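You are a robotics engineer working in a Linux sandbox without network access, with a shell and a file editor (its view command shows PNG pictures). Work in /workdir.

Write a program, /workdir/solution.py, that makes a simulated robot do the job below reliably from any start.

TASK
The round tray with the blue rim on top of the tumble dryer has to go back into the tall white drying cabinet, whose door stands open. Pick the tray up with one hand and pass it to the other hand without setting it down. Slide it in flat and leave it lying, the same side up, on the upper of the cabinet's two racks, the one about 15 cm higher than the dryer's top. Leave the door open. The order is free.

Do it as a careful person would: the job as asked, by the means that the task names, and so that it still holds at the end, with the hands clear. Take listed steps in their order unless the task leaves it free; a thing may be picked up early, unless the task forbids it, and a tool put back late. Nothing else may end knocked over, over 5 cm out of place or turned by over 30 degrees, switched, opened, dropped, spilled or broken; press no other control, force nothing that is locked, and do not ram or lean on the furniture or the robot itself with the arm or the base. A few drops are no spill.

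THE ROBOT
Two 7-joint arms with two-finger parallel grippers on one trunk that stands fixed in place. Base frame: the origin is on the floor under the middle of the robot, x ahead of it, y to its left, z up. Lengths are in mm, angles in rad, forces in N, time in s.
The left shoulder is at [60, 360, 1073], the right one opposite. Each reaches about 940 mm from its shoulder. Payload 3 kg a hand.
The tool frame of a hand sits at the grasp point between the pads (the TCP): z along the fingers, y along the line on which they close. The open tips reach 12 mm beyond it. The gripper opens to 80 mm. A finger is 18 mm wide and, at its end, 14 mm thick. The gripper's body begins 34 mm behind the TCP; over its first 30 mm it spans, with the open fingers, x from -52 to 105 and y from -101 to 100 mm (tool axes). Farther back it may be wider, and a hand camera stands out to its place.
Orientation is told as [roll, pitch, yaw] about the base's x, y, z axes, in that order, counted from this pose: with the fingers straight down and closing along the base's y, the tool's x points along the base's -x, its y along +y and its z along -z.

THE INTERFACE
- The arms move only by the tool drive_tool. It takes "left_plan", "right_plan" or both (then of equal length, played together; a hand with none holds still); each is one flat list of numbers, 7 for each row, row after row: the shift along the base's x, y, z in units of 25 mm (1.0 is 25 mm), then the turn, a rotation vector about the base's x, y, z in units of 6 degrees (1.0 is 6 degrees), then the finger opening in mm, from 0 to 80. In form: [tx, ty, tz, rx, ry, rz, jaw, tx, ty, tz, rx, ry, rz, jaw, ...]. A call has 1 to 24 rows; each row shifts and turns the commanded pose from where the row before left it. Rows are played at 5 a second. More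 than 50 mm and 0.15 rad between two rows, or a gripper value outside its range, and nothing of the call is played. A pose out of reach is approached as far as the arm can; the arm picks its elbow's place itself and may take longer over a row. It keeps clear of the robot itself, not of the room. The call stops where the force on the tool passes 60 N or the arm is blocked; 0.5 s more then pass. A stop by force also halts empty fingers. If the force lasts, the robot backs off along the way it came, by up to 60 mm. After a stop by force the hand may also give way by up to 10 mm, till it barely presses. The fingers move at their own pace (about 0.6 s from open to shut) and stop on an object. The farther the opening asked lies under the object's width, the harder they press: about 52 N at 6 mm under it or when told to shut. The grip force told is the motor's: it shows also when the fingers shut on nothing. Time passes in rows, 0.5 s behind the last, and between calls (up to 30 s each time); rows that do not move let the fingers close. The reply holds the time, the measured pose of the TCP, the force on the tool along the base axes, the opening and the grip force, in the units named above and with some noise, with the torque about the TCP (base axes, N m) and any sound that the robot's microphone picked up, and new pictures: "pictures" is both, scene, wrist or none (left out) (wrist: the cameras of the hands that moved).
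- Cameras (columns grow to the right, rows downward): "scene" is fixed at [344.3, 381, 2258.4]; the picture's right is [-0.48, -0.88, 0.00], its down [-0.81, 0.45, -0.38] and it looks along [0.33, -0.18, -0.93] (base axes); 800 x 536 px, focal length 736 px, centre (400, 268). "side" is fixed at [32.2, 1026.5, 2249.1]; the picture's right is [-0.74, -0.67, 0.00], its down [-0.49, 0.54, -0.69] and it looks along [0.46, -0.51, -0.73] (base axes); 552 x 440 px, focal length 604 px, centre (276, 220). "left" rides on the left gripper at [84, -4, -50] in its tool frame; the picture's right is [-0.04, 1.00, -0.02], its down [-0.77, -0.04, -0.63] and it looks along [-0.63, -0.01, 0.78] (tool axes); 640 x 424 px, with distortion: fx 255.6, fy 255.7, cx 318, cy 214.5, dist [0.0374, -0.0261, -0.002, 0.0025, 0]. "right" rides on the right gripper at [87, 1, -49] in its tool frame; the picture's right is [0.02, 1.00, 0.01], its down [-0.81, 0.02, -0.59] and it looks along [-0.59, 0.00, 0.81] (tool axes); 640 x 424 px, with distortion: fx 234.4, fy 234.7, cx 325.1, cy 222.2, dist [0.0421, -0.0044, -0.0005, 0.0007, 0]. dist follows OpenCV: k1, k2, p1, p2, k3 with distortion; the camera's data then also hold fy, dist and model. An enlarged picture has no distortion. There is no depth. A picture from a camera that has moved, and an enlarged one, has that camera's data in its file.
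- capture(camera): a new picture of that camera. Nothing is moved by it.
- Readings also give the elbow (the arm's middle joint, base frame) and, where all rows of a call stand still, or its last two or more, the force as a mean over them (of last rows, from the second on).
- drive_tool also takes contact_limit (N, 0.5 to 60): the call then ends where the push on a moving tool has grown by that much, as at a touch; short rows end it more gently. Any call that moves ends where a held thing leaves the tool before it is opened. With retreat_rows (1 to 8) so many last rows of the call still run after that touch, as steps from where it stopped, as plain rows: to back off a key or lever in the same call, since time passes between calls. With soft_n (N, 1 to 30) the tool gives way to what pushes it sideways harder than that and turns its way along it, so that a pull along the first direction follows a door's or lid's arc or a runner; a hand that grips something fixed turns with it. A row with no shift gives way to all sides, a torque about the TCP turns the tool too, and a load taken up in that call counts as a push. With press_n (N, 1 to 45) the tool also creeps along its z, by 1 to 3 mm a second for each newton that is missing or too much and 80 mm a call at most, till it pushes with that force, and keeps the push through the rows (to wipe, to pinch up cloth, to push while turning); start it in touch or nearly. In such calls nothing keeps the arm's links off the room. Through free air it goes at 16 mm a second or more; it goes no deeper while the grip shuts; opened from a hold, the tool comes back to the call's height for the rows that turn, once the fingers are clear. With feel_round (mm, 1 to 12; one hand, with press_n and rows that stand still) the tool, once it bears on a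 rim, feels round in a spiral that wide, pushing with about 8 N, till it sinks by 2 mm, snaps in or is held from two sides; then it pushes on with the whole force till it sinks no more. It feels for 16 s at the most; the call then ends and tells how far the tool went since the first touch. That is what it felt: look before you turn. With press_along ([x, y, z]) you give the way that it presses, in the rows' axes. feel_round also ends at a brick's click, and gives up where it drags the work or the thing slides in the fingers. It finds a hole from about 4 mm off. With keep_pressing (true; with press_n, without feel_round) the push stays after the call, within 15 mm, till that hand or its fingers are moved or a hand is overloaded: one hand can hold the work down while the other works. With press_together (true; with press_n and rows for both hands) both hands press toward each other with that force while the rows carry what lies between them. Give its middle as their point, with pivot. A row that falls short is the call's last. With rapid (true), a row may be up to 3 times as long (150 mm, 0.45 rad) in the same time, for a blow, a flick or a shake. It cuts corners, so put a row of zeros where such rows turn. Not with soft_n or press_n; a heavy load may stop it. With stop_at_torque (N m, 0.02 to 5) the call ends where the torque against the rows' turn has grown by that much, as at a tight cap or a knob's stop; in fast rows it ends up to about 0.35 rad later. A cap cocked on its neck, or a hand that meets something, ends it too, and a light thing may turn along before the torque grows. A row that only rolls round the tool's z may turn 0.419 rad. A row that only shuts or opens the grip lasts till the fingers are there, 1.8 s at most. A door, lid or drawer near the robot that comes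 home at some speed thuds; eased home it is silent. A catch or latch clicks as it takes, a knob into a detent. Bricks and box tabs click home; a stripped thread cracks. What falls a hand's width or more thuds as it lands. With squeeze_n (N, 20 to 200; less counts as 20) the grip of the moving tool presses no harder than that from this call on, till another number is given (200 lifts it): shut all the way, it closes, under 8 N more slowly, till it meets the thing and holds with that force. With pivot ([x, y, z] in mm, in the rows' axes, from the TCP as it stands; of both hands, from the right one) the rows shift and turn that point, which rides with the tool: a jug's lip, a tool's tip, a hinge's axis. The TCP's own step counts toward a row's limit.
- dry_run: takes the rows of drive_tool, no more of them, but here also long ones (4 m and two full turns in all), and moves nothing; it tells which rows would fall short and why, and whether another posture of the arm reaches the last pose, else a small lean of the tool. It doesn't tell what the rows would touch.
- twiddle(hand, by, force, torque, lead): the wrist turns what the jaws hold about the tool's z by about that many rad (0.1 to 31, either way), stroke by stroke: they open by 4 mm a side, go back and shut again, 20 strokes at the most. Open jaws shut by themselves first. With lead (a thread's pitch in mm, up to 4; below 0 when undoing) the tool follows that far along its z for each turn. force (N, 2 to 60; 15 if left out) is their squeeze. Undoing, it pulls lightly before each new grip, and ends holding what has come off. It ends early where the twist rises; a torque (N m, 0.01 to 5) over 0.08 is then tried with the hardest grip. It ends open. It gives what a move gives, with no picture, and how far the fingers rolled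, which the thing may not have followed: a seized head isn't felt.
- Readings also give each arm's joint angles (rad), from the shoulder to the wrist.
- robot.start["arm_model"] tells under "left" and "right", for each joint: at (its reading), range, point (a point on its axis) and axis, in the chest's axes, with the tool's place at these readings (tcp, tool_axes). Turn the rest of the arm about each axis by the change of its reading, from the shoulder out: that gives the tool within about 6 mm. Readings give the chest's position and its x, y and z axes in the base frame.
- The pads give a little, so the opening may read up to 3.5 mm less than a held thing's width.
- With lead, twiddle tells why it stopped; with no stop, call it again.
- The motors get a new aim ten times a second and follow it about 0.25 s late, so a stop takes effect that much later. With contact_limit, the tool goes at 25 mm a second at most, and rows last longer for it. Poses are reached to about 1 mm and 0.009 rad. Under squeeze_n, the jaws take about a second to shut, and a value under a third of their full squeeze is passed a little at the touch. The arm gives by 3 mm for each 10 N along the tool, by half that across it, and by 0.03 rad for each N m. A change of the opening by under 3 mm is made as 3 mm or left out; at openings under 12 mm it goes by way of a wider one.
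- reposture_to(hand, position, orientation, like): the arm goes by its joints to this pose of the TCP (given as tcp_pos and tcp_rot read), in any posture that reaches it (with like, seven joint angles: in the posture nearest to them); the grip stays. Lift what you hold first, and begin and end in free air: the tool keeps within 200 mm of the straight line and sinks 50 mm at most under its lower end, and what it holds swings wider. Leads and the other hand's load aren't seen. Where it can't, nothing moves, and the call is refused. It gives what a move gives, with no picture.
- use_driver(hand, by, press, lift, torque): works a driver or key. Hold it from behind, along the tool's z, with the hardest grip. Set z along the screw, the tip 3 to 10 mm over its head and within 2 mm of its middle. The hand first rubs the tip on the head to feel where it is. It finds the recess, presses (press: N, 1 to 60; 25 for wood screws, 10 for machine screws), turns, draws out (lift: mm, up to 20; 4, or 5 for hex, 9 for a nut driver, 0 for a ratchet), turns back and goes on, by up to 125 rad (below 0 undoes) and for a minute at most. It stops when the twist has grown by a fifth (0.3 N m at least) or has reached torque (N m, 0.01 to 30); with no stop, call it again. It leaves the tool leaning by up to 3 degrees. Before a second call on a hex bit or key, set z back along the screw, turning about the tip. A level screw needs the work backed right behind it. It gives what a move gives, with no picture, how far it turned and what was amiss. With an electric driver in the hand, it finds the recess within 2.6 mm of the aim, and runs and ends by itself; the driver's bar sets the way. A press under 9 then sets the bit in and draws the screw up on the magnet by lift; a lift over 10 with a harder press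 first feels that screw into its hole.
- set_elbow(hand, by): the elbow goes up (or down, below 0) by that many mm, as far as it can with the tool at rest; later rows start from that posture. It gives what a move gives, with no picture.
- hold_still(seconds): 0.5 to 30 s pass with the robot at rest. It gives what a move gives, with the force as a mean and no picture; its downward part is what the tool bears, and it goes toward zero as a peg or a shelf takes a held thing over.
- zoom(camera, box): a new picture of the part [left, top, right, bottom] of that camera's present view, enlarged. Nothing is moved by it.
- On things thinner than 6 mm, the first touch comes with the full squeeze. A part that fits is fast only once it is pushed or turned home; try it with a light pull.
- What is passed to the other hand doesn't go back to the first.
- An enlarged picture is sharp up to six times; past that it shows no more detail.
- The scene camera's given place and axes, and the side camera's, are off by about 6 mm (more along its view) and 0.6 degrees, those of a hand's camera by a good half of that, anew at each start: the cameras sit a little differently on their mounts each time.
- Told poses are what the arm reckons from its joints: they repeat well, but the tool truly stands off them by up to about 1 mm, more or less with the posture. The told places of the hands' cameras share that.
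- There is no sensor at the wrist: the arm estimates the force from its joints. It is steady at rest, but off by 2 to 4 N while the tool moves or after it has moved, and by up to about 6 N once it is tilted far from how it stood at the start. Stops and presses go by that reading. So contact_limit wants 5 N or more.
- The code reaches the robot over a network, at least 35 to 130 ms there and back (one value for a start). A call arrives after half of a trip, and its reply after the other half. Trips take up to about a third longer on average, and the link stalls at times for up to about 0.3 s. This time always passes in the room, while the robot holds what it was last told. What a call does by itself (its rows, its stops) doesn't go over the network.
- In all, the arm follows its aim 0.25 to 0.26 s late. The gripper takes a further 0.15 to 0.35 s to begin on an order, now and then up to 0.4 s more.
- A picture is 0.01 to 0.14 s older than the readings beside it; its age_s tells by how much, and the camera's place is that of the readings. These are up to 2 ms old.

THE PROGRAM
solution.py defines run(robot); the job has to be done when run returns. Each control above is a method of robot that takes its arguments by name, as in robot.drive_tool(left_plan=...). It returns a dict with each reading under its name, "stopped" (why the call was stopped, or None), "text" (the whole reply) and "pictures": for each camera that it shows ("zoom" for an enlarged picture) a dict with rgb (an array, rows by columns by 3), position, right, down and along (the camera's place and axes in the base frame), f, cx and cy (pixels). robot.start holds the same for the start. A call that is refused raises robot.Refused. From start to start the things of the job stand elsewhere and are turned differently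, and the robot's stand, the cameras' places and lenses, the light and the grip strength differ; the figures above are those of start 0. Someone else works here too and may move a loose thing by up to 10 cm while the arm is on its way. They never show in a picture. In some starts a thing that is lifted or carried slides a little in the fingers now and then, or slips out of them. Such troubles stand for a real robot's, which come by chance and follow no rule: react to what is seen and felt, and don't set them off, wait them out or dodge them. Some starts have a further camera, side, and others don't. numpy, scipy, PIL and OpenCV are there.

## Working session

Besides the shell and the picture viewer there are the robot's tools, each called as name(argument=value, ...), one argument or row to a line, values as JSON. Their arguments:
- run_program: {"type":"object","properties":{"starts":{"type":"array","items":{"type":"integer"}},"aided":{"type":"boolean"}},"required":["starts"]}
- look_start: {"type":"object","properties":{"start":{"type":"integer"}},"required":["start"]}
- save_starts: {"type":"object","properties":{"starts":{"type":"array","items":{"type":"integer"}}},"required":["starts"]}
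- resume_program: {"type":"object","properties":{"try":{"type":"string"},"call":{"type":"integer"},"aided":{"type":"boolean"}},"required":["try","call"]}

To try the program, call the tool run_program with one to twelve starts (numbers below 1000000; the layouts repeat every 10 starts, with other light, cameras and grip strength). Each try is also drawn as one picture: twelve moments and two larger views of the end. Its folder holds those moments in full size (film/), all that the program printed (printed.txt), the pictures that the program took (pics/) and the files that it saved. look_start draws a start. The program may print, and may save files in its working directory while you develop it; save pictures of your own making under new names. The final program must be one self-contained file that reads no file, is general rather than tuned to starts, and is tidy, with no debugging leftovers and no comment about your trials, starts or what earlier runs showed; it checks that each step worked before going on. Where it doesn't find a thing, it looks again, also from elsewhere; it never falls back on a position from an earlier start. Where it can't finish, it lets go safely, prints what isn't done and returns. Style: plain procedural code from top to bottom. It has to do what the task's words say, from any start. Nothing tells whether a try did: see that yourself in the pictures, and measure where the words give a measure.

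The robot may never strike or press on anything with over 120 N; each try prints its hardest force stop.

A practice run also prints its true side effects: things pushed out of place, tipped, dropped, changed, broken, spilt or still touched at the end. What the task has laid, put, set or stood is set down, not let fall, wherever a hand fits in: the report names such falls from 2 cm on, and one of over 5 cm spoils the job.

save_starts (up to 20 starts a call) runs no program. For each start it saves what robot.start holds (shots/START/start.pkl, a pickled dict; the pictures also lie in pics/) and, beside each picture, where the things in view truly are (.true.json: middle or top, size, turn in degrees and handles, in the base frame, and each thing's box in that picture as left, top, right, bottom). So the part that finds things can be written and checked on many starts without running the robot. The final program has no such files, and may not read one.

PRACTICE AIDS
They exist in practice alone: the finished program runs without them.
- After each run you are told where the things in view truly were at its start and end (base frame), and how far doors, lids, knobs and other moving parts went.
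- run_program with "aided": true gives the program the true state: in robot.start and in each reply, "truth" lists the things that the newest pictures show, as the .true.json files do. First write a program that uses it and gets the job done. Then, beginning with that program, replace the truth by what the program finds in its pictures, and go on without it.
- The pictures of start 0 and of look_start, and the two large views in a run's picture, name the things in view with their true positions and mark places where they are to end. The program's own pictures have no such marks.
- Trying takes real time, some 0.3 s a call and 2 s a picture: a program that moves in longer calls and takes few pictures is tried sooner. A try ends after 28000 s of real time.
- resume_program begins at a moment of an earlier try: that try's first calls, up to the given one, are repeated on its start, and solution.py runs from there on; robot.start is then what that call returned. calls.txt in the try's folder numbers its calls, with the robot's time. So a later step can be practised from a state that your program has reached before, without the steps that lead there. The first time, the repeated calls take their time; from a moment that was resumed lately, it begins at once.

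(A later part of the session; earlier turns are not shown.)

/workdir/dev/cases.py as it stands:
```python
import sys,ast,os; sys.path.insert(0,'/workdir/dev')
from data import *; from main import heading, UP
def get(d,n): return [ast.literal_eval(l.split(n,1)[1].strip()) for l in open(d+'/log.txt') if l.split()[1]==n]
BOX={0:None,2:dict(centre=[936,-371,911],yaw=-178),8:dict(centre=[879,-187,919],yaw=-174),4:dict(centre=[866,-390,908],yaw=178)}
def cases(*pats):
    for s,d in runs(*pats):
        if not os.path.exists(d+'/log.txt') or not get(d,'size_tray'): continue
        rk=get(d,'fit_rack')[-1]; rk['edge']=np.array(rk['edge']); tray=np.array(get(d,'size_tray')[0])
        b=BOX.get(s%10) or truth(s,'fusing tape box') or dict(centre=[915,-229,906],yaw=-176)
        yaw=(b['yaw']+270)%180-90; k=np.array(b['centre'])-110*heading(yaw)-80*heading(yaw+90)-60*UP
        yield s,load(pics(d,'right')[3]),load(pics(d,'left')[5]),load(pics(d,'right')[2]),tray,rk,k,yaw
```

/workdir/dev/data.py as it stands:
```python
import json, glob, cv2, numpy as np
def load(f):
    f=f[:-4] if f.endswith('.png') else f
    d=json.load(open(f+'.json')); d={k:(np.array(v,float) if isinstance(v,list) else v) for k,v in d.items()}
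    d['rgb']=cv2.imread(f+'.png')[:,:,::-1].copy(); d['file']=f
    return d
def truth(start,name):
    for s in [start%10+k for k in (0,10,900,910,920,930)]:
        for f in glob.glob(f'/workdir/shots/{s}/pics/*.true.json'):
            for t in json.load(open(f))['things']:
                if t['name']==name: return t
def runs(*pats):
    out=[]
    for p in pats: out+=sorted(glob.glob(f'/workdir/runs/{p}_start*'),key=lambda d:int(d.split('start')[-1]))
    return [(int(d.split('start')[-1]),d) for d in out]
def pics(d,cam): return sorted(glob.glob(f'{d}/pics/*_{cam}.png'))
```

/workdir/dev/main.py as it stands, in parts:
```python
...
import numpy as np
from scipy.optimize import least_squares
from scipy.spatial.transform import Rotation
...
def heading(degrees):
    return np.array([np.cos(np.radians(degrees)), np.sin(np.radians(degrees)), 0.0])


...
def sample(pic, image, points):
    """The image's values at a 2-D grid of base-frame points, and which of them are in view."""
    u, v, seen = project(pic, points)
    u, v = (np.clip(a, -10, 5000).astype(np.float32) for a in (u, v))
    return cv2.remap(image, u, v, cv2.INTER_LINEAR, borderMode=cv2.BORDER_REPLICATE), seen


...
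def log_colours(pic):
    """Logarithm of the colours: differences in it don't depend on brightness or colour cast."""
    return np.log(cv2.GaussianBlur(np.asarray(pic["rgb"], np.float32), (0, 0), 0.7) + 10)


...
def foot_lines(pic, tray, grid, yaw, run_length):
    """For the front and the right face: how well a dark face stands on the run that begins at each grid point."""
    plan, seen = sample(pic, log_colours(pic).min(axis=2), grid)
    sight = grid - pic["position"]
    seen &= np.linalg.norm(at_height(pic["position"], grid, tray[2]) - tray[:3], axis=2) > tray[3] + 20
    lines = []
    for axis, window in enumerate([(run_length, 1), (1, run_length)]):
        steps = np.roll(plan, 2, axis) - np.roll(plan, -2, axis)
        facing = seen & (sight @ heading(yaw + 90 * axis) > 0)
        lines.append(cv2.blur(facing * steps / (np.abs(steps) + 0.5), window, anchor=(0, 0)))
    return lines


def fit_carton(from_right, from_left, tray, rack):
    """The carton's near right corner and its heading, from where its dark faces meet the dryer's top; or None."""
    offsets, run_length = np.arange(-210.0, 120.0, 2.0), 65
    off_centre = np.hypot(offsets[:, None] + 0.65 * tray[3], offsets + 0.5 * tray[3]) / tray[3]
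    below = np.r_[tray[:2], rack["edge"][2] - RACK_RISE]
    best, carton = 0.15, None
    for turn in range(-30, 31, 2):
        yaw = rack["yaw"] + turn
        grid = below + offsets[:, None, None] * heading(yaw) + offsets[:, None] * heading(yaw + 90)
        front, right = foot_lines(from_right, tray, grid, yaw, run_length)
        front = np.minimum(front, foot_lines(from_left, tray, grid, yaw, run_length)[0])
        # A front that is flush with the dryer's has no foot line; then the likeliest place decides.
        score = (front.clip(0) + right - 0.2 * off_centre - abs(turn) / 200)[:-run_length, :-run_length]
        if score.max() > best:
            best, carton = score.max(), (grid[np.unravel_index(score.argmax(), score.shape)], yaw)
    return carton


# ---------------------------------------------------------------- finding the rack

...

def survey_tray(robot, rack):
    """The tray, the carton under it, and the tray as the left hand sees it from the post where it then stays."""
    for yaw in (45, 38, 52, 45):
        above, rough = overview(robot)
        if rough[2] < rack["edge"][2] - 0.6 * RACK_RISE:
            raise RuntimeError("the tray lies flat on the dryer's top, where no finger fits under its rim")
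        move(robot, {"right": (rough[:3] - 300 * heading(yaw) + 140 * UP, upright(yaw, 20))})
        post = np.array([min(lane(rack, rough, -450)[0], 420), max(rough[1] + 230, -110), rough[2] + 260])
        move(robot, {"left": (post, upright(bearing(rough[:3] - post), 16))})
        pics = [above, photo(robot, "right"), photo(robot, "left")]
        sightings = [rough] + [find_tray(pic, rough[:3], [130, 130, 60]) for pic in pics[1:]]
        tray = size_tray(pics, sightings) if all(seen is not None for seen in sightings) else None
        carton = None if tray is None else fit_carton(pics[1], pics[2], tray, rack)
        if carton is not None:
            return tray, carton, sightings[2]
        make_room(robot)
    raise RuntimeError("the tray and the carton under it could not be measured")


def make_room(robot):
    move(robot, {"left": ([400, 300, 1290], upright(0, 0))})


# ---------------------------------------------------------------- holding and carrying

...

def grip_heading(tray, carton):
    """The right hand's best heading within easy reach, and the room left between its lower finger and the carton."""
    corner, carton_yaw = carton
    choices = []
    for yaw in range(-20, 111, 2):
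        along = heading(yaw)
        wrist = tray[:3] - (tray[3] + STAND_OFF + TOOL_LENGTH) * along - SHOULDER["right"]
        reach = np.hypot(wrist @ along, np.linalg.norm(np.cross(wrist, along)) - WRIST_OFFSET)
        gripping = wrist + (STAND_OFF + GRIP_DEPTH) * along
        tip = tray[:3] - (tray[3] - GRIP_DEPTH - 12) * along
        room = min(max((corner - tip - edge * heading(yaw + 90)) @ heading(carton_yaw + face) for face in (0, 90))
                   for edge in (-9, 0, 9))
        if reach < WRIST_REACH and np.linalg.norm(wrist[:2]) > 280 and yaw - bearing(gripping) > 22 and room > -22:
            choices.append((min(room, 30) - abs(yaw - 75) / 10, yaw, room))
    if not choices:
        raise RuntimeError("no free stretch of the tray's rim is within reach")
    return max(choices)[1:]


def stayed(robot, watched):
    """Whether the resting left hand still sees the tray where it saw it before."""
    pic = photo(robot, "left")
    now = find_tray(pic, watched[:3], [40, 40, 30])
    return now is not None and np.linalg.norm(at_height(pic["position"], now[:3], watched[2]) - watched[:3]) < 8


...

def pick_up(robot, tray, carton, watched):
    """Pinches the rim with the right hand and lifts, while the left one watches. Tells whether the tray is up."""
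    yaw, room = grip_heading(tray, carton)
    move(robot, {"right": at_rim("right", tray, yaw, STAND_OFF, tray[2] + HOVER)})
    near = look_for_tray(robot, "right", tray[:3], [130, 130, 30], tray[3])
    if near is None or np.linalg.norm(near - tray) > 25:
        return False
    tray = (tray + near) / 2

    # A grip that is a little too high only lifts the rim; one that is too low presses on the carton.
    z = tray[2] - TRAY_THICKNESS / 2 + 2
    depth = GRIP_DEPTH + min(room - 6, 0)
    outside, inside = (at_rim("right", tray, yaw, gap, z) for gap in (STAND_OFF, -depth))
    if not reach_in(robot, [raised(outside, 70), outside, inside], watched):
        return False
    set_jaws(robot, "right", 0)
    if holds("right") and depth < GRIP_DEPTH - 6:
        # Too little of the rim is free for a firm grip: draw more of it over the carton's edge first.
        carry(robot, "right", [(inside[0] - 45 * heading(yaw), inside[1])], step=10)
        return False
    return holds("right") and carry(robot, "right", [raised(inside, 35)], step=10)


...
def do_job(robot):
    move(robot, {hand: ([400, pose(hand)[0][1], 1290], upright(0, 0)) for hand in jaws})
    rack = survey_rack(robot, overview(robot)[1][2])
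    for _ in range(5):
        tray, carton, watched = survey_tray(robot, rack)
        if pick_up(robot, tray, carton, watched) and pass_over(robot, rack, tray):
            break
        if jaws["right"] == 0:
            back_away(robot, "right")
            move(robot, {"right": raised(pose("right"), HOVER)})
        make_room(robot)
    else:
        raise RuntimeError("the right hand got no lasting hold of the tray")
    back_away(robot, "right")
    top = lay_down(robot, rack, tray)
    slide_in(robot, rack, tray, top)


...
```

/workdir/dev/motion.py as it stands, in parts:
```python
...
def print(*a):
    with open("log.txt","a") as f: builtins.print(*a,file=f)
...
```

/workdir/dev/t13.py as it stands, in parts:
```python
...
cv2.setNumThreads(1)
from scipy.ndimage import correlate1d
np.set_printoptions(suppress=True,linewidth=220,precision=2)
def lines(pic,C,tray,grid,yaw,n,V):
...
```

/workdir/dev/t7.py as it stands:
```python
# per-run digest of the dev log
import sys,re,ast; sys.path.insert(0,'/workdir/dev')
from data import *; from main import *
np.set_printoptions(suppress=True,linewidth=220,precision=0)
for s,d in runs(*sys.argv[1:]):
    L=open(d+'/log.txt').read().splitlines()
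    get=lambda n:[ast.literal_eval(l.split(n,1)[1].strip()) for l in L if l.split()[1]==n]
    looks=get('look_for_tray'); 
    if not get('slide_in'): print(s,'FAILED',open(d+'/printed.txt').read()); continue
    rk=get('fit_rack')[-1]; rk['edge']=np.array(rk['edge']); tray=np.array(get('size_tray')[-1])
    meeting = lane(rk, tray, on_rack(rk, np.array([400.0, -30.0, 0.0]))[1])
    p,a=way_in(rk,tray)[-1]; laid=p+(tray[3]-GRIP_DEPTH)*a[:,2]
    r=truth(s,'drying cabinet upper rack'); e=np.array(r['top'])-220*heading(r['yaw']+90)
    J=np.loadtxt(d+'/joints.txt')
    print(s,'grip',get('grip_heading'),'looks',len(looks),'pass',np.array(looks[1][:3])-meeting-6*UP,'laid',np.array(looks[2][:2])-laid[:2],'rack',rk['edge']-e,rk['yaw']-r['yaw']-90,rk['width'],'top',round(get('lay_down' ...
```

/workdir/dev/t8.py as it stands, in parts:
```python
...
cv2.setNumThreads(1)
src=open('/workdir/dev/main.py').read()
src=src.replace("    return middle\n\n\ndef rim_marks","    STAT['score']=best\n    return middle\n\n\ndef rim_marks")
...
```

```bash
cd /workdir && python3 - <<'E'
s=open('dev/main.py').read()
def rep(old,new):
    global s
    assert old in s, old
    s=s.replace(old,new)
rep("from scipy.optimize import","from scipy.ndimage import correlate1d\nfrom scipy.optimize import")
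rep('''how well a dark face stands on the run that begins at each grid point."""
    plan, seen = sample(pic, log_colours(pic).min(axis=2), grid)
''','''how well a brown face stands on the run that begins at each grid point."""
    colours, seen = sample(pic, log_colours(pic), grid)
    paleness = colours.min(axis=2) - np.ptp(colours, axis=2)
''')
rep("        steps = np.roll(plan, 2, axis) - np.roll(plan, -2, axis)\n","        steps = correlate1d(paleness, [1, 0, 0, 0, -1], axis)\n")
rep("from where its dark faces meet the dryer's top; or None","from where its faces meet the dryer's pale top; or None")
rep("offsets[:, None] + 0.65 * tray[3]","offsets[:, None] + 0.6 * tray[3]")
rep("right - 0.2 * off_centre","right - 0.4 * off_centre")
rep('''    """The right hand's best heading within easy reach, and the room left between its lower finger and the carton."""
''','''    """The right hand's best heading within reach and the room between its lower finger and the carton; or None."""
''')
rep('''    if not choices:
        raise RuntimeError("no free stretch of the tray's rim is within reach")
    return max(choices)[1:]
''','''    return max(choices)[1:] if choices else None
''')
# grip choice goes next to the carton's fit
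a=s.index("def grip_heading("); b=s.index("def stayed(")
g=s[a:b].replace("def grip_heading(","def choose_grip("); s=s[:a]+s[b:]
rep("# ---------------------------------------------------------------- finding the rack",g+"# ---------------------------------------------------------------- finding the rack")
rep('''    """The tray, the carton under it, and the tray as the left hand sees it from the post where it then stays."""''',
    '''    """The tray, where to grip it, and the tray as the left hand sees it from the post where it then stays."""''')
rep('''        if carton is not None:
            return tray, carton, sightings[2]
        make_room(robot)
    raise RuntimeError("the tray and the carton under it could not be measured")
''','''        grip = None if carton is None else choose_grip(tray, carton)
        if grip is not None:
            return tray, grip, sightings[2]
        make_room(robot)
    raise RuntimeError("no free stretch of the tray's rim was found within reach")
''')
a=s.index("def make_room("); b=s.index("# ---------------------------------------------------------------- holding")
g=s[a:b]; s=s[:a]+s[b:]
rep("def survey_tray(",g+"def survey_tray(")
rep("def pick_up(robot, tray, carton, watched):","def pick_up(robot, tray, grip, watched):")
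rep("    yaw, room = grip_heading(tray, carton)\n","    yaw, room = grip\n")
rep('''        tray, carton, watched = survey_tray(robot, rack)
        if pick_up(robot, tray, carton, watched)''','''        tray, grip, watched = survey_tray(robot, rack)
        if pick_up(robot, tray, grip, watched)''')
open('dev/main.py','w').write(s)
E
sed -i 's/grip_heading/choose_grip/' dev/logwrap.py dev/t7.py
cat > dev/t14.py <<'E'
from cases import *; from main import *
np.set_printoptions(suppress=True,linewidth=220,precision=0)
out=[]
for s,B,W,A,tray,rk,k,yaw in cases(*sys.argv[1:]):
    c=fit_carton(B,W,tray,rk); g,room=choose_grip(tray,c)
    t=np.array(truth(s,'round tray')['centre']); tip=t-120*heading(g)
    true=min(max((k-tip-e*heading(g+90))@heading(yaw+f) for f in (0,90)) for e in (-9,0,9))
    out.append(f"{s}:{g}/{room:.0f}/{true:.0f}")
print('start:heading/room/true room',*sorted(out,key=lambda x:x.split(':')[0][-1]))
E
cd dev && python3 t14.py 006 007 015; cd ..; awk 'length>120' dev/main.py; cat dev/main.py dev/logwrap.py > solution.py
```

```text
start:heading/room/true room 30:72/36/30 845210:74/43/32 1040:74/37/32 31:76/33/40 678901:76/41/40 2151:76/37/40 32:26/30/27 3002:18/31/34 104732:24/32/29 3262:22/31/30 33:76/43/41 15773:76/40/41 4373:76/38/41 34:68/39/41 48214:68/57/41 5484:68/39/41 11044:68/44/41 48214:68/54/41 35:76/34/26 734565:88/30/33 6595:86/31/32 36:76/42/37 923456:76/37/37 7606:76/40/37 37:88/26/25 250117:88/26/25 999997:88/26/25 8717:88/31/25 38:80/26/29 399008:82/25/30 9828:80/19/29 39:82/31/29 512349:76/31/25 10939:90/26/32
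```

run_program(
  starts=[10939,20019,20129,20238,20347,20456,20565,20674,20783,20892,20901,21010],
)

```text
start 10939: the program ran to its end; ended at 129 s after 61 calls; force stops 0; side effects: none; picture: runs/016_start10939/film.png
truly, at the start (base frame, mm): round tray middle [683.0, -340.0, 973.0], turned 66.0 degrees; drying cabinet upper rack top [924.0, 488.0, 997.0], turned -89.0 degrees; cabinet timer middle [651.0, 92.0, 1227.0], turned to 0.0 degrees (shut 0.0, open 270.0)
truly, at the end (base frame, mm): round tray middle [923.0, 476.0, 1003.0], turned 132.0 degrees; drying cabinet upper rack top [924.0, 488.0, 997.0], turned -89.0 degrees; fusing tape box middle [698.0, -347.0, 907.0], turned -179.0 degrees; tumble dryer program dial middle [599.0, -314.0, 773.0], turned to -0.0 degrees (shut 0.0, open 315.0); tumble dryer water tank middle [677.0, -129.0, 765.0], slid to 0.0 (shut 0.0, open 200.0); cabinet timer middle [651.0, 92.0, 1227.0], turned to 0.0 degrees (shut 0.0, open 270.0)
truly, parts that move: cabinet timer turns from 0 (shut) to 270 (open) degrees: 0 at the start, 0 to 0 on the way, 0 at the end; drying cabinet door turns from 0 (shut) to 100 (open) degrees: 100 at the start, 100 to 100 on the way, 100 at the end; tumble dryer start button slides from 0 (shut) to 2 (open) mm: -0 at the start, -0 to -0 on the way, -0 at the end; tumble dryer power button slides from 0 (shut) to 2 (open) mm: -0 at the start, -0 to -0 on the way, -0 at the end; tumble dryer program dial turns from 0 (shut) to 315 (open) degrees: -0 at the start, -0 to -0 on the way, -0 at the end; tumble dryer water tank slides from 0 (shut) to 200 (open) mm: 0 at the start, 0 to 0 on the way, 0 at the end
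Done: the tray lies flat on the upper rack.

start 20019: the program ran to its end; ended at 129 s after 61 calls; force stops 0; side effects: none; picture: runs/016_start20019/film.png
truly, at the start (base frame, mm): round tray middle [683.0, -340.0, 973.0], turned 66.0 degrees; drying cabinet upper rack top [924.0, 487.0, 997.0], turned -89.0 degrees; cabinet timer middle [651.0, 91.0, 1227.0], turned to 0.0 degrees (shut 0.0, open 270.0); fusing tape box middle [698.0, -348.0, 907.0], turned -179.0 degrees
truly, at the end (base frame, mm): round tray middle [921.0, 474.0, 1003.0], turned 149.0 degrees; drying cabinet upper rack top [924.0, 487.0, 997.0], turned -89.0 degrees; fusing tape box middle [698.0, -348.0, 907.0], turned -179.0 degrees; tumble dryer program dial middle [599.0, -315.0, 773.0], turned to -0.0 degrees (shut 0.0, open 315.0); tumble dryer water tank middle [677.0, -130.0, 765.0], slid to 0.0 (shut 0.0, open 200.0); cabinet timer middle [651.0, 91.0, 1227.0], turned to 0.0 degrees (shut 0.0, open 270.0)
truly, parts that move: cabinet timer turns from 0 (shut) to 270 (open) degrees: 0 at the start, 0 to 0 on the way, 0 at the end; drying cabinet door turns from 0 (shut) to 100 (open) degrees: 100 at the start, 100 to 100 on the way, 100 at the end; tumble dryer program dial turns from 0 (shut) to 315 (open) degrees: -0 at the start, -0 to -0 on the way, -0 at the end; tumble dryer start button slides from 0 (shut) to 2 (open) mm: -0 at the start, -0 to -0 on the way, -0 at the end; tumble dryer power button slides from 0 (shut) to 2 (open) mm: -0 at the start, -0 to -0 on the way, -0 at the end; tumble dryer water tank slides from 0 (shut) to 200 (open) mm: 0 at the start, 0 to 0 on the way, 0 at the end
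Done: the tray lies flat on the upper rack.

start 20129: the program ran to its end; ended at 125 s after 61 calls; force stops 0; side effects: none; picture: runs/016_start20129/film.png
truly, at the start (base frame, mm): round tray middle [683.0, -340.0, 973.0], turned 66.0 degrees; drying cabinet upper rack top [924.0, 488.0, 997.0], turned -89.0 degrees; cabinet timer middle [651.0, 92.0, 1227.0], turned to 0.0 degrees (shut 0.0, open 270.0); fusing tape box middle [698.0, -347.0, 907.0], turned -179.0 degrees
truly, at the end (base frame, mm): round tray middle [918.0, 489.0, 1003.0], turned 152.0 degrees; drying cabinet upper rack top [924.0, 488.0, 997.0], turned -89.0 degrees; fusing tape box middle [698.0, -347.0, 907.0], turned -179.0 degrees; tumble dryer program dial middle [599.0, -314.0, 773.0], turned to -0.0 degrees (shut 0.0, open 315.0); tumble dryer water tank middle [677.0, -129.0, 765.0], slid to 0.0 (shut 0.0, open 200.0); cabinet timer middle [651.0, 92.0, 1227.0], turned to 0.0 degrees (shut 0.0, open 270.0)
truly, parts that move: cabinet timer turns from 0 (shut) to 270 (open) degrees: 0 at the start, 0 to 0 on the way, 0 at the end; drying cabinet door turns from 0 (shut) to 100 (open) degrees: 100 at the start, 100 to 100 on the way, 100 at the end; tumble dryer power button slides from 0 (shut) to 2 (open) mm: -0 at the start, -0 to -0 on the way, -0 at the end; tumble dryer program dial turns from 0 (shut) to 315 (open) degrees: -0 at the start, -0 to -0 on the way, -0 at the end; tumble dryer start button slides from 0 (shut) to 2 (open) mm: -0 at the start, -0 to -0 on the way, -0 at the end; tumble dryer water tank slides from 0 (shut) to 200 (open) mm: 0 at the start, 0 to 0 on the way, 0 at the end
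Done: the tray lies flat on the upper rack.

start 20238: the program ran to its end; ended at 125 s after 61 calls; force stops 0; side effects: none; picture: runs/016_start20238/film.png
truly, at the start (base frame, mm): round tray middle [858.0, -185.0, 985.0], turned -44.0 degrees; drying cabinet upper rack top [835.0, 639.0, 1009.0], turned -84.0 degrees; cabinet timer middle [597.0, 221.0, 1239.0], turned to 0.0 degrees (shut 0.0, open 270.0)
truly, at the end (base frame, mm): round tray middle [834.0, 640.0, 1015.0], turned 43.0 degrees; drying cabinet upper rack top [835.0, 639.0, 1009.0], turned -84.0 degrees; tumble dryer program dial middle [581.0, -188.0, 786.0], turned to -0.0 degrees (shut 0.0, open 315.0); cabinet timer middle [597.0, 221.0, 1239.0], turned to 0.0 degrees (shut 0.0, open 270.0); tumble dryer water tank middle [643.0, 3.0, 778.0], slid to 0.0 (shut 0.0, open 200.0)
truly, parts that move: cabinet timer turns from 0 (shut) to 270 (open) degrees: 0 at the start, 0 to 0 on the way, 0 at the end; tumble dryer power button slides from 0 (shut) to 2 (open) mm: -0 at the start, -0 to -0 on the way, -0 at the end; tumble dryer program dial turns from 0 (shut) to 315 (open) degrees: -0 at the start, -0 to -0 on the way, -0 at the end; tumble dryer water tank slides from 0 (shut) to 200 (open) mm: 0 at the start, 0 to 0 on the way, 0 at the end; drying cabinet door turns from 0 (shut) to 100 (open) degrees: 100 at the start, 100 to 100 on the way, 100 at the end
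Done: the tray lies flat on the upper rack.

start 20347: the program ran to its end; ended at 124 s after 61 calls; force stops 0; side effects: none; picture: runs/016_start20347/film.png
truly, at the start (base frame, mm): round tray middle [745.0, -296.0, 970.0], turned 45.0 degrees; drying cabinet upper rack top [849.0, 399.0, 994.0], turned -86.0 degrees; cabinet timer middle [596.0, -10.0, 1224.0], turned to 0.0 degrees (shut 0.0, open 270.0); fusing tape box middle [761.0, -308.0, 904.0], turned -176.0 degrees
truly, at the end (base frame, mm): round tray middle [846.0, 386.0, 1000.0], turned 114.0 degrees; drying cabinet upper rack top [849.0, 399.0, 994.0], turned -86.0 degrees; cabinet timer middle [596.0, -10.0, 1224.0], turned to 0.0 degrees (shut 0.0, open 270.0); tumble dryer water tank middle [633.0, -230.0, 762.0], slid to 0.0 (shut 0.0, open 200.0); fusing tape box middle [761.0, -308.0, 904.0], turned -176.0 degrees
truly, parts that move: cabinet timer turns from 0 (shut) to 270 (open) degrees: 0 at the start, 0 to 0 on the way, 0 at the end; drying cabinet door turns from 0 (shut) to 100 (open) degrees: 100 at the start, 100 to 100 on the way, 100 at the end; tumble dryer program dial turns from 0 (shut) to 315 (open) degrees: -0 at the start, -0 to -0 on the way, -0 at the end; tumble dryer start button slides from 0 (shut) to 2 (open) mm: -0 at the start, -0 to -0 on the way, -0 at the end; tumble dryer power button slides from 0 (shut) to 2 (open) mm: -0 at the start, -0 to -0 on the way, -0 at the end; tumble dryer water tank slides from 0 (shut) to 200 (open) mm: 0 at the start, 0 to 0 on the way, 0 at the end
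Done: the tray lies flat on the upper rack.

start 20456: the program ran to its end; ended at 128 s after 61 calls; force stops 0; side effects: none; picture: runs/016_start20456/film.png
truly, at the start (base frame, mm): round tray middle [729.0, -235.0, 971.0], turned 152.0 degrees; drying cabinet upper rack top [911.0, 554.0, 995.0], turned -91.0 degrees; cabinet timer middle [620.0, 171.0, 1225.0], turned to 0.0 degrees (shut 0.0, open 270.0); fusing tape box middle [754.0, -232.0, 905.0], turned 179.0 degrees; felt dryer ball middle [1038.0, -214.0, 1297.0], turned 179.0 degrees; tumble dryer program dial middle [549.0, -232.0, 772.0], turned to -0.0 degrees (shut 0.0, open 315.0); felt dryer ball middle [1040.0, -144.0, 1297.0], turned 179.0 degrees
truly, at the end (base frame, mm): round tray middle [907.0, 553.0, 1001.0], turned -126.0 degrees; drying cabinet upper rack top [911.0, 554.0, 995.0], turned -91.0 degrees; tumble dryer program dial middle [549.0, -232.0, 772.0], turned to -0.0 degrees (shut 0.0, open 315.0); fusing tape box middle [754.0, -232.0, 905.0], turned 179.0 degrees; tumble dryer water tank middle [636.0, -51.0, 764.0], slid to 0.0 (shut 0.0, open 200.0); cabinet timer middle [620.0, 171.0, 1225.0], turned to 0.0 degrees (shut 0.0, open 270.0)
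truly, parts that move: cabinet timer turns from 0 (shut) to 270 (open) degrees: 0 at the start, 0 to 0 on the way, 0 at the end; tumble dryer program dial turns from 0 (shut) to 315 (open) degrees: -0 at the start, -0 to -0 on the way, -0 at the end; tumble dryer start button slides from 0 (shut) to 2 (open) mm: -0 at the start, -0 to -0 on the way, -0 at the end; tumble dryer power button slides from 0 (shut) to 2 (open) mm: -0 at the start, -0 to -0 on the way, -0 at the end; tumble dryer water tank slides from 0 (shut) to 200 (open) mm: 0 at the start, 0 to 0 on the way, 0 at the end; drying cabinet door turns from 0 (shut) to 100 (open) degrees: 100 at the start, 100 to 100 on the way, 100 at the end
Done: the tray lies flat on the upper rack.

start 20565: the program ran to its end; ended at 126 s after 61 calls; force stops 0; side effects: none; picture: runs/016_start20565/film.png
truly, at the start (base frame, mm): round tray middle [763.0, -279.0, 980.0], turned 161.0 degrees; drying cabinet upper rack top [877.0, 595.0, 1004.0], turned -88.0 degrees; cabinet timer middle [612.0, 193.0, 1234.0], turned to 0.0 degrees (shut 0.0, open 270.0); fusing tape box middle [776.0, -285.0, 914.0], turned -178.0 degrees; felt dryer ball middle [1053.0, -165.0, 1306.0], turned -177.0 degrees; felt dryer ball middle [1045.0, -25.0, 1306.0], turned -177.0 degrees; dryer sheets box middle [1053.0, -323.0, 1327.0], turned -86.0 degrees; tumble dryer program dial middle [569.0, -214.0, 781.0], turned to -0.0 degrees (shut 0.0, open 315.0)
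truly, at the end (base frame, mm): round tray middle [872.0, 587.0, 1010.0], turned -121.0 degrees; drying cabinet upper rack top [877.0, 595.0, 1004.0], turned -88.0 degrees; tumble dryer program dial middle [569.0, -214.0, 781.0], turned to -0.0 degrees (shut 0.0, open 315.0); fusing tape box middle [776.0, -285.0, 914.0], turned -178.0 degrees; cabinet timer middle [612.0, 193.0, 1234.0], turned to 0.0 degrees (shut 0.0, open 270.0); tumble dryer water tank middle [643.0, -28.0, 773.0], slid to 0.0 (shut 0.0, open 200.0)
truly, parts that move: cabinet timer turns from 0 (shut) to 270 (open) degrees: 0 at the start, 0 to 0 on the way, 0 at the end; tumble dryer program dial turns from 0 (shut) to 315 (open) degrees: -0 at the start, -0 to -0 on the way, -0 at the end; tumble dryer start button slides from 0 (shut) to 2 (open) mm: -0 at the start, -0 to -0 on the way, -0 at the end; tumble dryer power button slides from 0 (shut) to 2 (open) mm: -0 at the start, -0 to -0 on the way, -0 at the end; tumble dryer water tank slides from 0 (shut) to 200 (open) mm: 0 at the start, 0 to 0 on the way, 0 at the end; drying cabinet door turns from 0 (shut) to 100 (open) degrees: 100 at the start, 100 to 100 on the way, 100 at the end
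Done: the tray lies flat on the upper rack.

start 20674: the program ran to its end; ended at 130 s after 61 calls; force stops 0; side effects: none; picture: runs/016_start20674/film.png
truly, at the start (base frame, mm): round tray middle [847.0, -401.0, 974.0], turned 38.0 degrees; drying cabinet upper rack top [944.0, 438.0, 998.0], turned -92.0 degrees; cabinet timer middle [652.0, 56.0, 1228.0], turned to 0.0 degrees (shut 0.0, open 270.0)
truly, at the end (base frame, mm): round tray middle [943.0, 439.0, 1004.0], turned 129.0 degrees; drying cabinet upper rack top [944.0, 438.0, 998.0], turned -92.0 degrees; tumble dryer program dial middle [580.0, -348.0, 775.0], turned to -0.0 degrees (shut 0.0, open 315.0); tumble dryer water tank middle [668.0, -166.0, 767.0], slid to 0.0 (shut 0.0, open 200.0); cabinet timer middle [652.0, 56.0, 1228.0], turned to 0.0 degrees (shut 0.0, open 270.0)
truly, parts that move: cabinet timer turns from 0 (shut) to 270 (open) degrees: 0 at the start, 0 to 0 on the way, 0 at the end; drying cabinet door turns from 0 (shut) to 100 (open) degrees: 100 at the start, 100 to 100 on the way, 100 at the end; tumble dryer start button slides from 0 (shut) to 2 (open) mm: -0 at the start, -0 to -0 on the way, -0 at the end; tumble dryer power button slides from 0 (shut) to 2 (open) mm: -0 at the start, -0 to -0 on the way, -0 at the end; tumble dryer program dial turns from 0 (shut) to 315 (open) degrees: -0 at the start, -0 to -0 on the way, -0 at the end; tumble dryer water tank slides from 0 (shut) to 200 (open) mm: 0 at the start, 0 to 0 on the way, 0 at the end
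Done: the tray lies flat on the upper rack.

start 20783: the program ran to its end; ended at 129 s after 61 calls; force stops 0; side effects: none; picture: runs/016_start20783/film.png
truly, at the start (base frame, mm): round tray middle [791.0, -383.0, 973.0], turned -104.0 degrees; drying cabinet upper rack top [930.0, 502.0, 997.0], turned -90.0 degrees; cabinet timer middle [652.0, 110.0, 1227.0], turned to 0.0 degrees (shut 0.0, open 270.0); fusing tape box middle [799.0, -376.0, 907.0], turned -180.0 degrees
truly, at the end (base frame, mm): round tray middle [917.0, 496.0, 1003.0], turned -20.0 degrees; drying cabinet upper rack top [930.0, 502.0, 997.0], turned -90.0 degrees; tumble dryer program dial middle [594.0, -295.0, 774.0], turned to -0.0 degrees (shut 0.0, open 315.0); tumble dryer water tank middle [675.0, -111.0, 766.0], slid to 0.0 (shut 0.0, open 200.0); cabinet timer middle [652.0, 110.0, 1227.0], turned to 0.0 degrees (shut 0.0, open 270.0); fusing tape box middle [799.0, -376.0, 907.0], turned -180.0 degrees
truly, parts that move: cabinet timer turns from 0 (shut) to 270 (open) degrees: 0 at the start, 0 to 0 on the way, 0 at the end; tumble dryer start button slides from 0 (shut) to 2 (open) mm: -0 at the start, -0 to -0 on the way, -0 at the end; tumble dryer power button slides from 0 (shut) to 2 (open) mm: -0 at the start, -0 to -0 on the way, -0 at the end; tumble dryer program dial turns from 0 (shut) to 315 (open) degrees: -0 at the start, -0 to -0 on the way, -0 at the end; tumble dryer water tank slides from 0 (shut) to 200 (open) mm: 0 at the start, 0 to 0 on the way, 0 at the end; drying cabinet door turns from 0 (shut) to 100 (open) degrees: 100 at the start, 100 to 100 on the way, 100 at the end
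Done: the tray lies flat on the upper rack.

start 20892: the program ran to its end; ended at 127 s after 61 calls; force stops 0; side effects: none; picture: runs/016_start20892/film.png
truly, at the start (base frame, mm): round tray middle [905.0, -363.0, 977.0], turned -4.0 degrees; cabinet timer middle [597.0, 57.0, 1231.0], turned to 0.0 degrees (shut 0.0, open 270.0)
truly, at the end (base frame, mm): round tray middle [862.0, 443.0, 1007.0], turned 137.0 degrees; drying cabinet upper rack top [868.0, 455.0, 1001.0], turned -88.0 degrees; tumble dryer program dial middle [547.0, -349.0, 778.0], turned to -0.0 degrees (shut 0.0, open 315.0); tumble dryer water tank middle [624.0, -164.0, 770.0], slid to 0.0 (shut 0.0, open 200.0); cabinet timer middle [597.0, 57.0, 1231.0], turned to 0.0 degrees (shut 0.0, open 270.0)
truly, parts that move: cabinet timer turns from 0 (shut) to 270 (open) degrees: 0 at the start, 0 to 0 on the way, 0 at the end; drying cabinet door turns from 0 (shut) to 100 (open) degrees: 100 at the start, 100 to 100 on the way, 100 at the end; tumble dryer start button slides from 0 (shut) to 2 (open) mm: -0 at the start, -0 to -0 on the way, -0 at the end; tumble dryer power button slides from 0 (shut) to 2 (open) mm: -0 at the start, -0 to -0 on the way, -0 at the end; tumble dryer program dial turns from 0 (shut) to 315 (open) degrees: -0 at the start, -0 to -0 on the way, -0 at the end; tumble dryer water tank slides from 0 (shut) to 200 (open) mm: 0 at the start, 0 to 0 on the way, 0 at the end
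Done: the tray lies flat on the upper rack.

start 20901: the program ran to its end; ended at 129 s after 61 calls; force stops 0; side effects: none; picture: runs/016_start20901/film.png
truly, at the start (base frame, mm): round tray middle [748.0, -379.0, 977.0], turned 141.0 degrees; drying cabinet upper rack top [875.0, 561.0, 1001.0], turned -89.0 degrees; cabinet timer middle [602.0, 164.0, 1231.0], turned to 0.0 degrees (shut 0.0, open 270.0); fusing tape box middle [758.0, -372.0, 911.0], turned -179.0 degrees; tumble dryer program dial middle [550.0, -242.0, 778.0], turned to -0.0 degrees (shut 0.0, open 315.0)
truly, at the end (base frame, mm): round tray middle [864.0, 559.0, 1007.0], turned -131.0 degrees; drying cabinet upper rack top [875.0, 561.0, 1001.0], turned -89.0 degrees; tumble dryer program dial middle [550.0, -242.0, 778.0], turned to -0.0 degrees (shut 0.0, open 315.0); tumble dryer water tank middle [629.0, -57.0, 770.0], slid to 0.0 (shut 0.0, open 200.0); cabinet timer middle [602.0, 164.0, 1231.0], turned to 0.0 degrees (shut 0.0, open 270.0); fusing tape box middle [758.0, -372.0, 911.0], turned -179.0 degrees
truly, parts that move: cabinet timer turns from 0 (shut) to 270 (open) degrees: 0 at the start, 0 to 0 on the way, 0 at the end; tumble dryer program dial turns from 0 (shut) to 315 (open) degrees: -0 at the start, -0 to -0 on the way, -0 at the end; tumble dryer start button slides from 0 (shut) to 2 (open) mm: -0 at the start, -0 to -0 on the way, -0 at the end; tumble dryer power button slides from 0 (shut) to 2 (open) mm: -0 at the start, -0 to -0 on the way, -0 at the end; tumble dryer water tank slides from 0 (shut) to 200 (open) mm: 0 at the start, 0 to 0 on the way, 0 at the end; drying cabinet door turns from 0 (shut) to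 100 (open) degrees: 100 at the start, 100 to 100 on the way, 100 at the end
Done: the tray lies flat on the upper rack.

start 21010: the program ran to its end; ended at 130 s after 61 calls; force stops 0; side effects: none; picture: runs/016_start21010/film.png
truly, at the start (base frame, mm): round tray middle [895.0, -233.0, 972.0], turned -33.0 degrees; drying cabinet upper rack top [879.0, 608.0, 996.0], turned -86.0 degrees; cabinet timer middle [624.0, 200.0, 1226.0], turned to 0.0 degrees (shut 0.0, open 270.0); tumble dryer program dial middle [590.0, -208.0, 772.0], turned to -0.0 degrees (shut 0.0, open 315.0); fusing tape box middle [915.0, -222.0, 906.0], turned -176.0 degrees
truly, at the end (base frame, mm): round tray middle [868.0, 602.0, 1002.0], turned 57.0 degrees; drying cabinet upper rack top [879.0, 608.0, 996.0], turned -86.0 degrees; tumble dryer program dial middle [590.0, -208.0, 772.0], turned to -0.0 degrees (shut 0.0, open 315.0); cabinet timer middle [624.0, 200.0, 1226.0], turned to 0.0 degrees (shut 0.0, open 270.0); tumble dryer water tank middle [660.0, -20.0, 764.0], slid to 0.0 (shut 0.0, open 200.0)
truly, parts that move: cabinet timer turns from 0 (shut) to 270 (open) degrees: 0 at the start, 0 to 0 on the way, 0 at the end; tumble dryer program dial turns from 0 (shut) to 315 (open) degrees: -0 at the start, -0 to -0 on the way, -0 at the end; tumble dryer start button slides from 0 (shut) to 2 (open) mm: -0 at the start, -0 to -0 on the way, -0 at the end; tumble dryer power button slides from 0 (shut) to 2 (open) mm: -0 at the start, -0 to -0 on the way, -0 at the end; tumble dryer water tank slides from 0 (shut) to 200 (open) mm: 0 at the start, 0 to 0 on the way, 0 at the end; drying cabinet door turns from 0 (shut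) to 100 (open) degrees: 100 at the start, 100 to 100 on the way, 100 at the end
Done: the tray lies flat on the upper rack.
```

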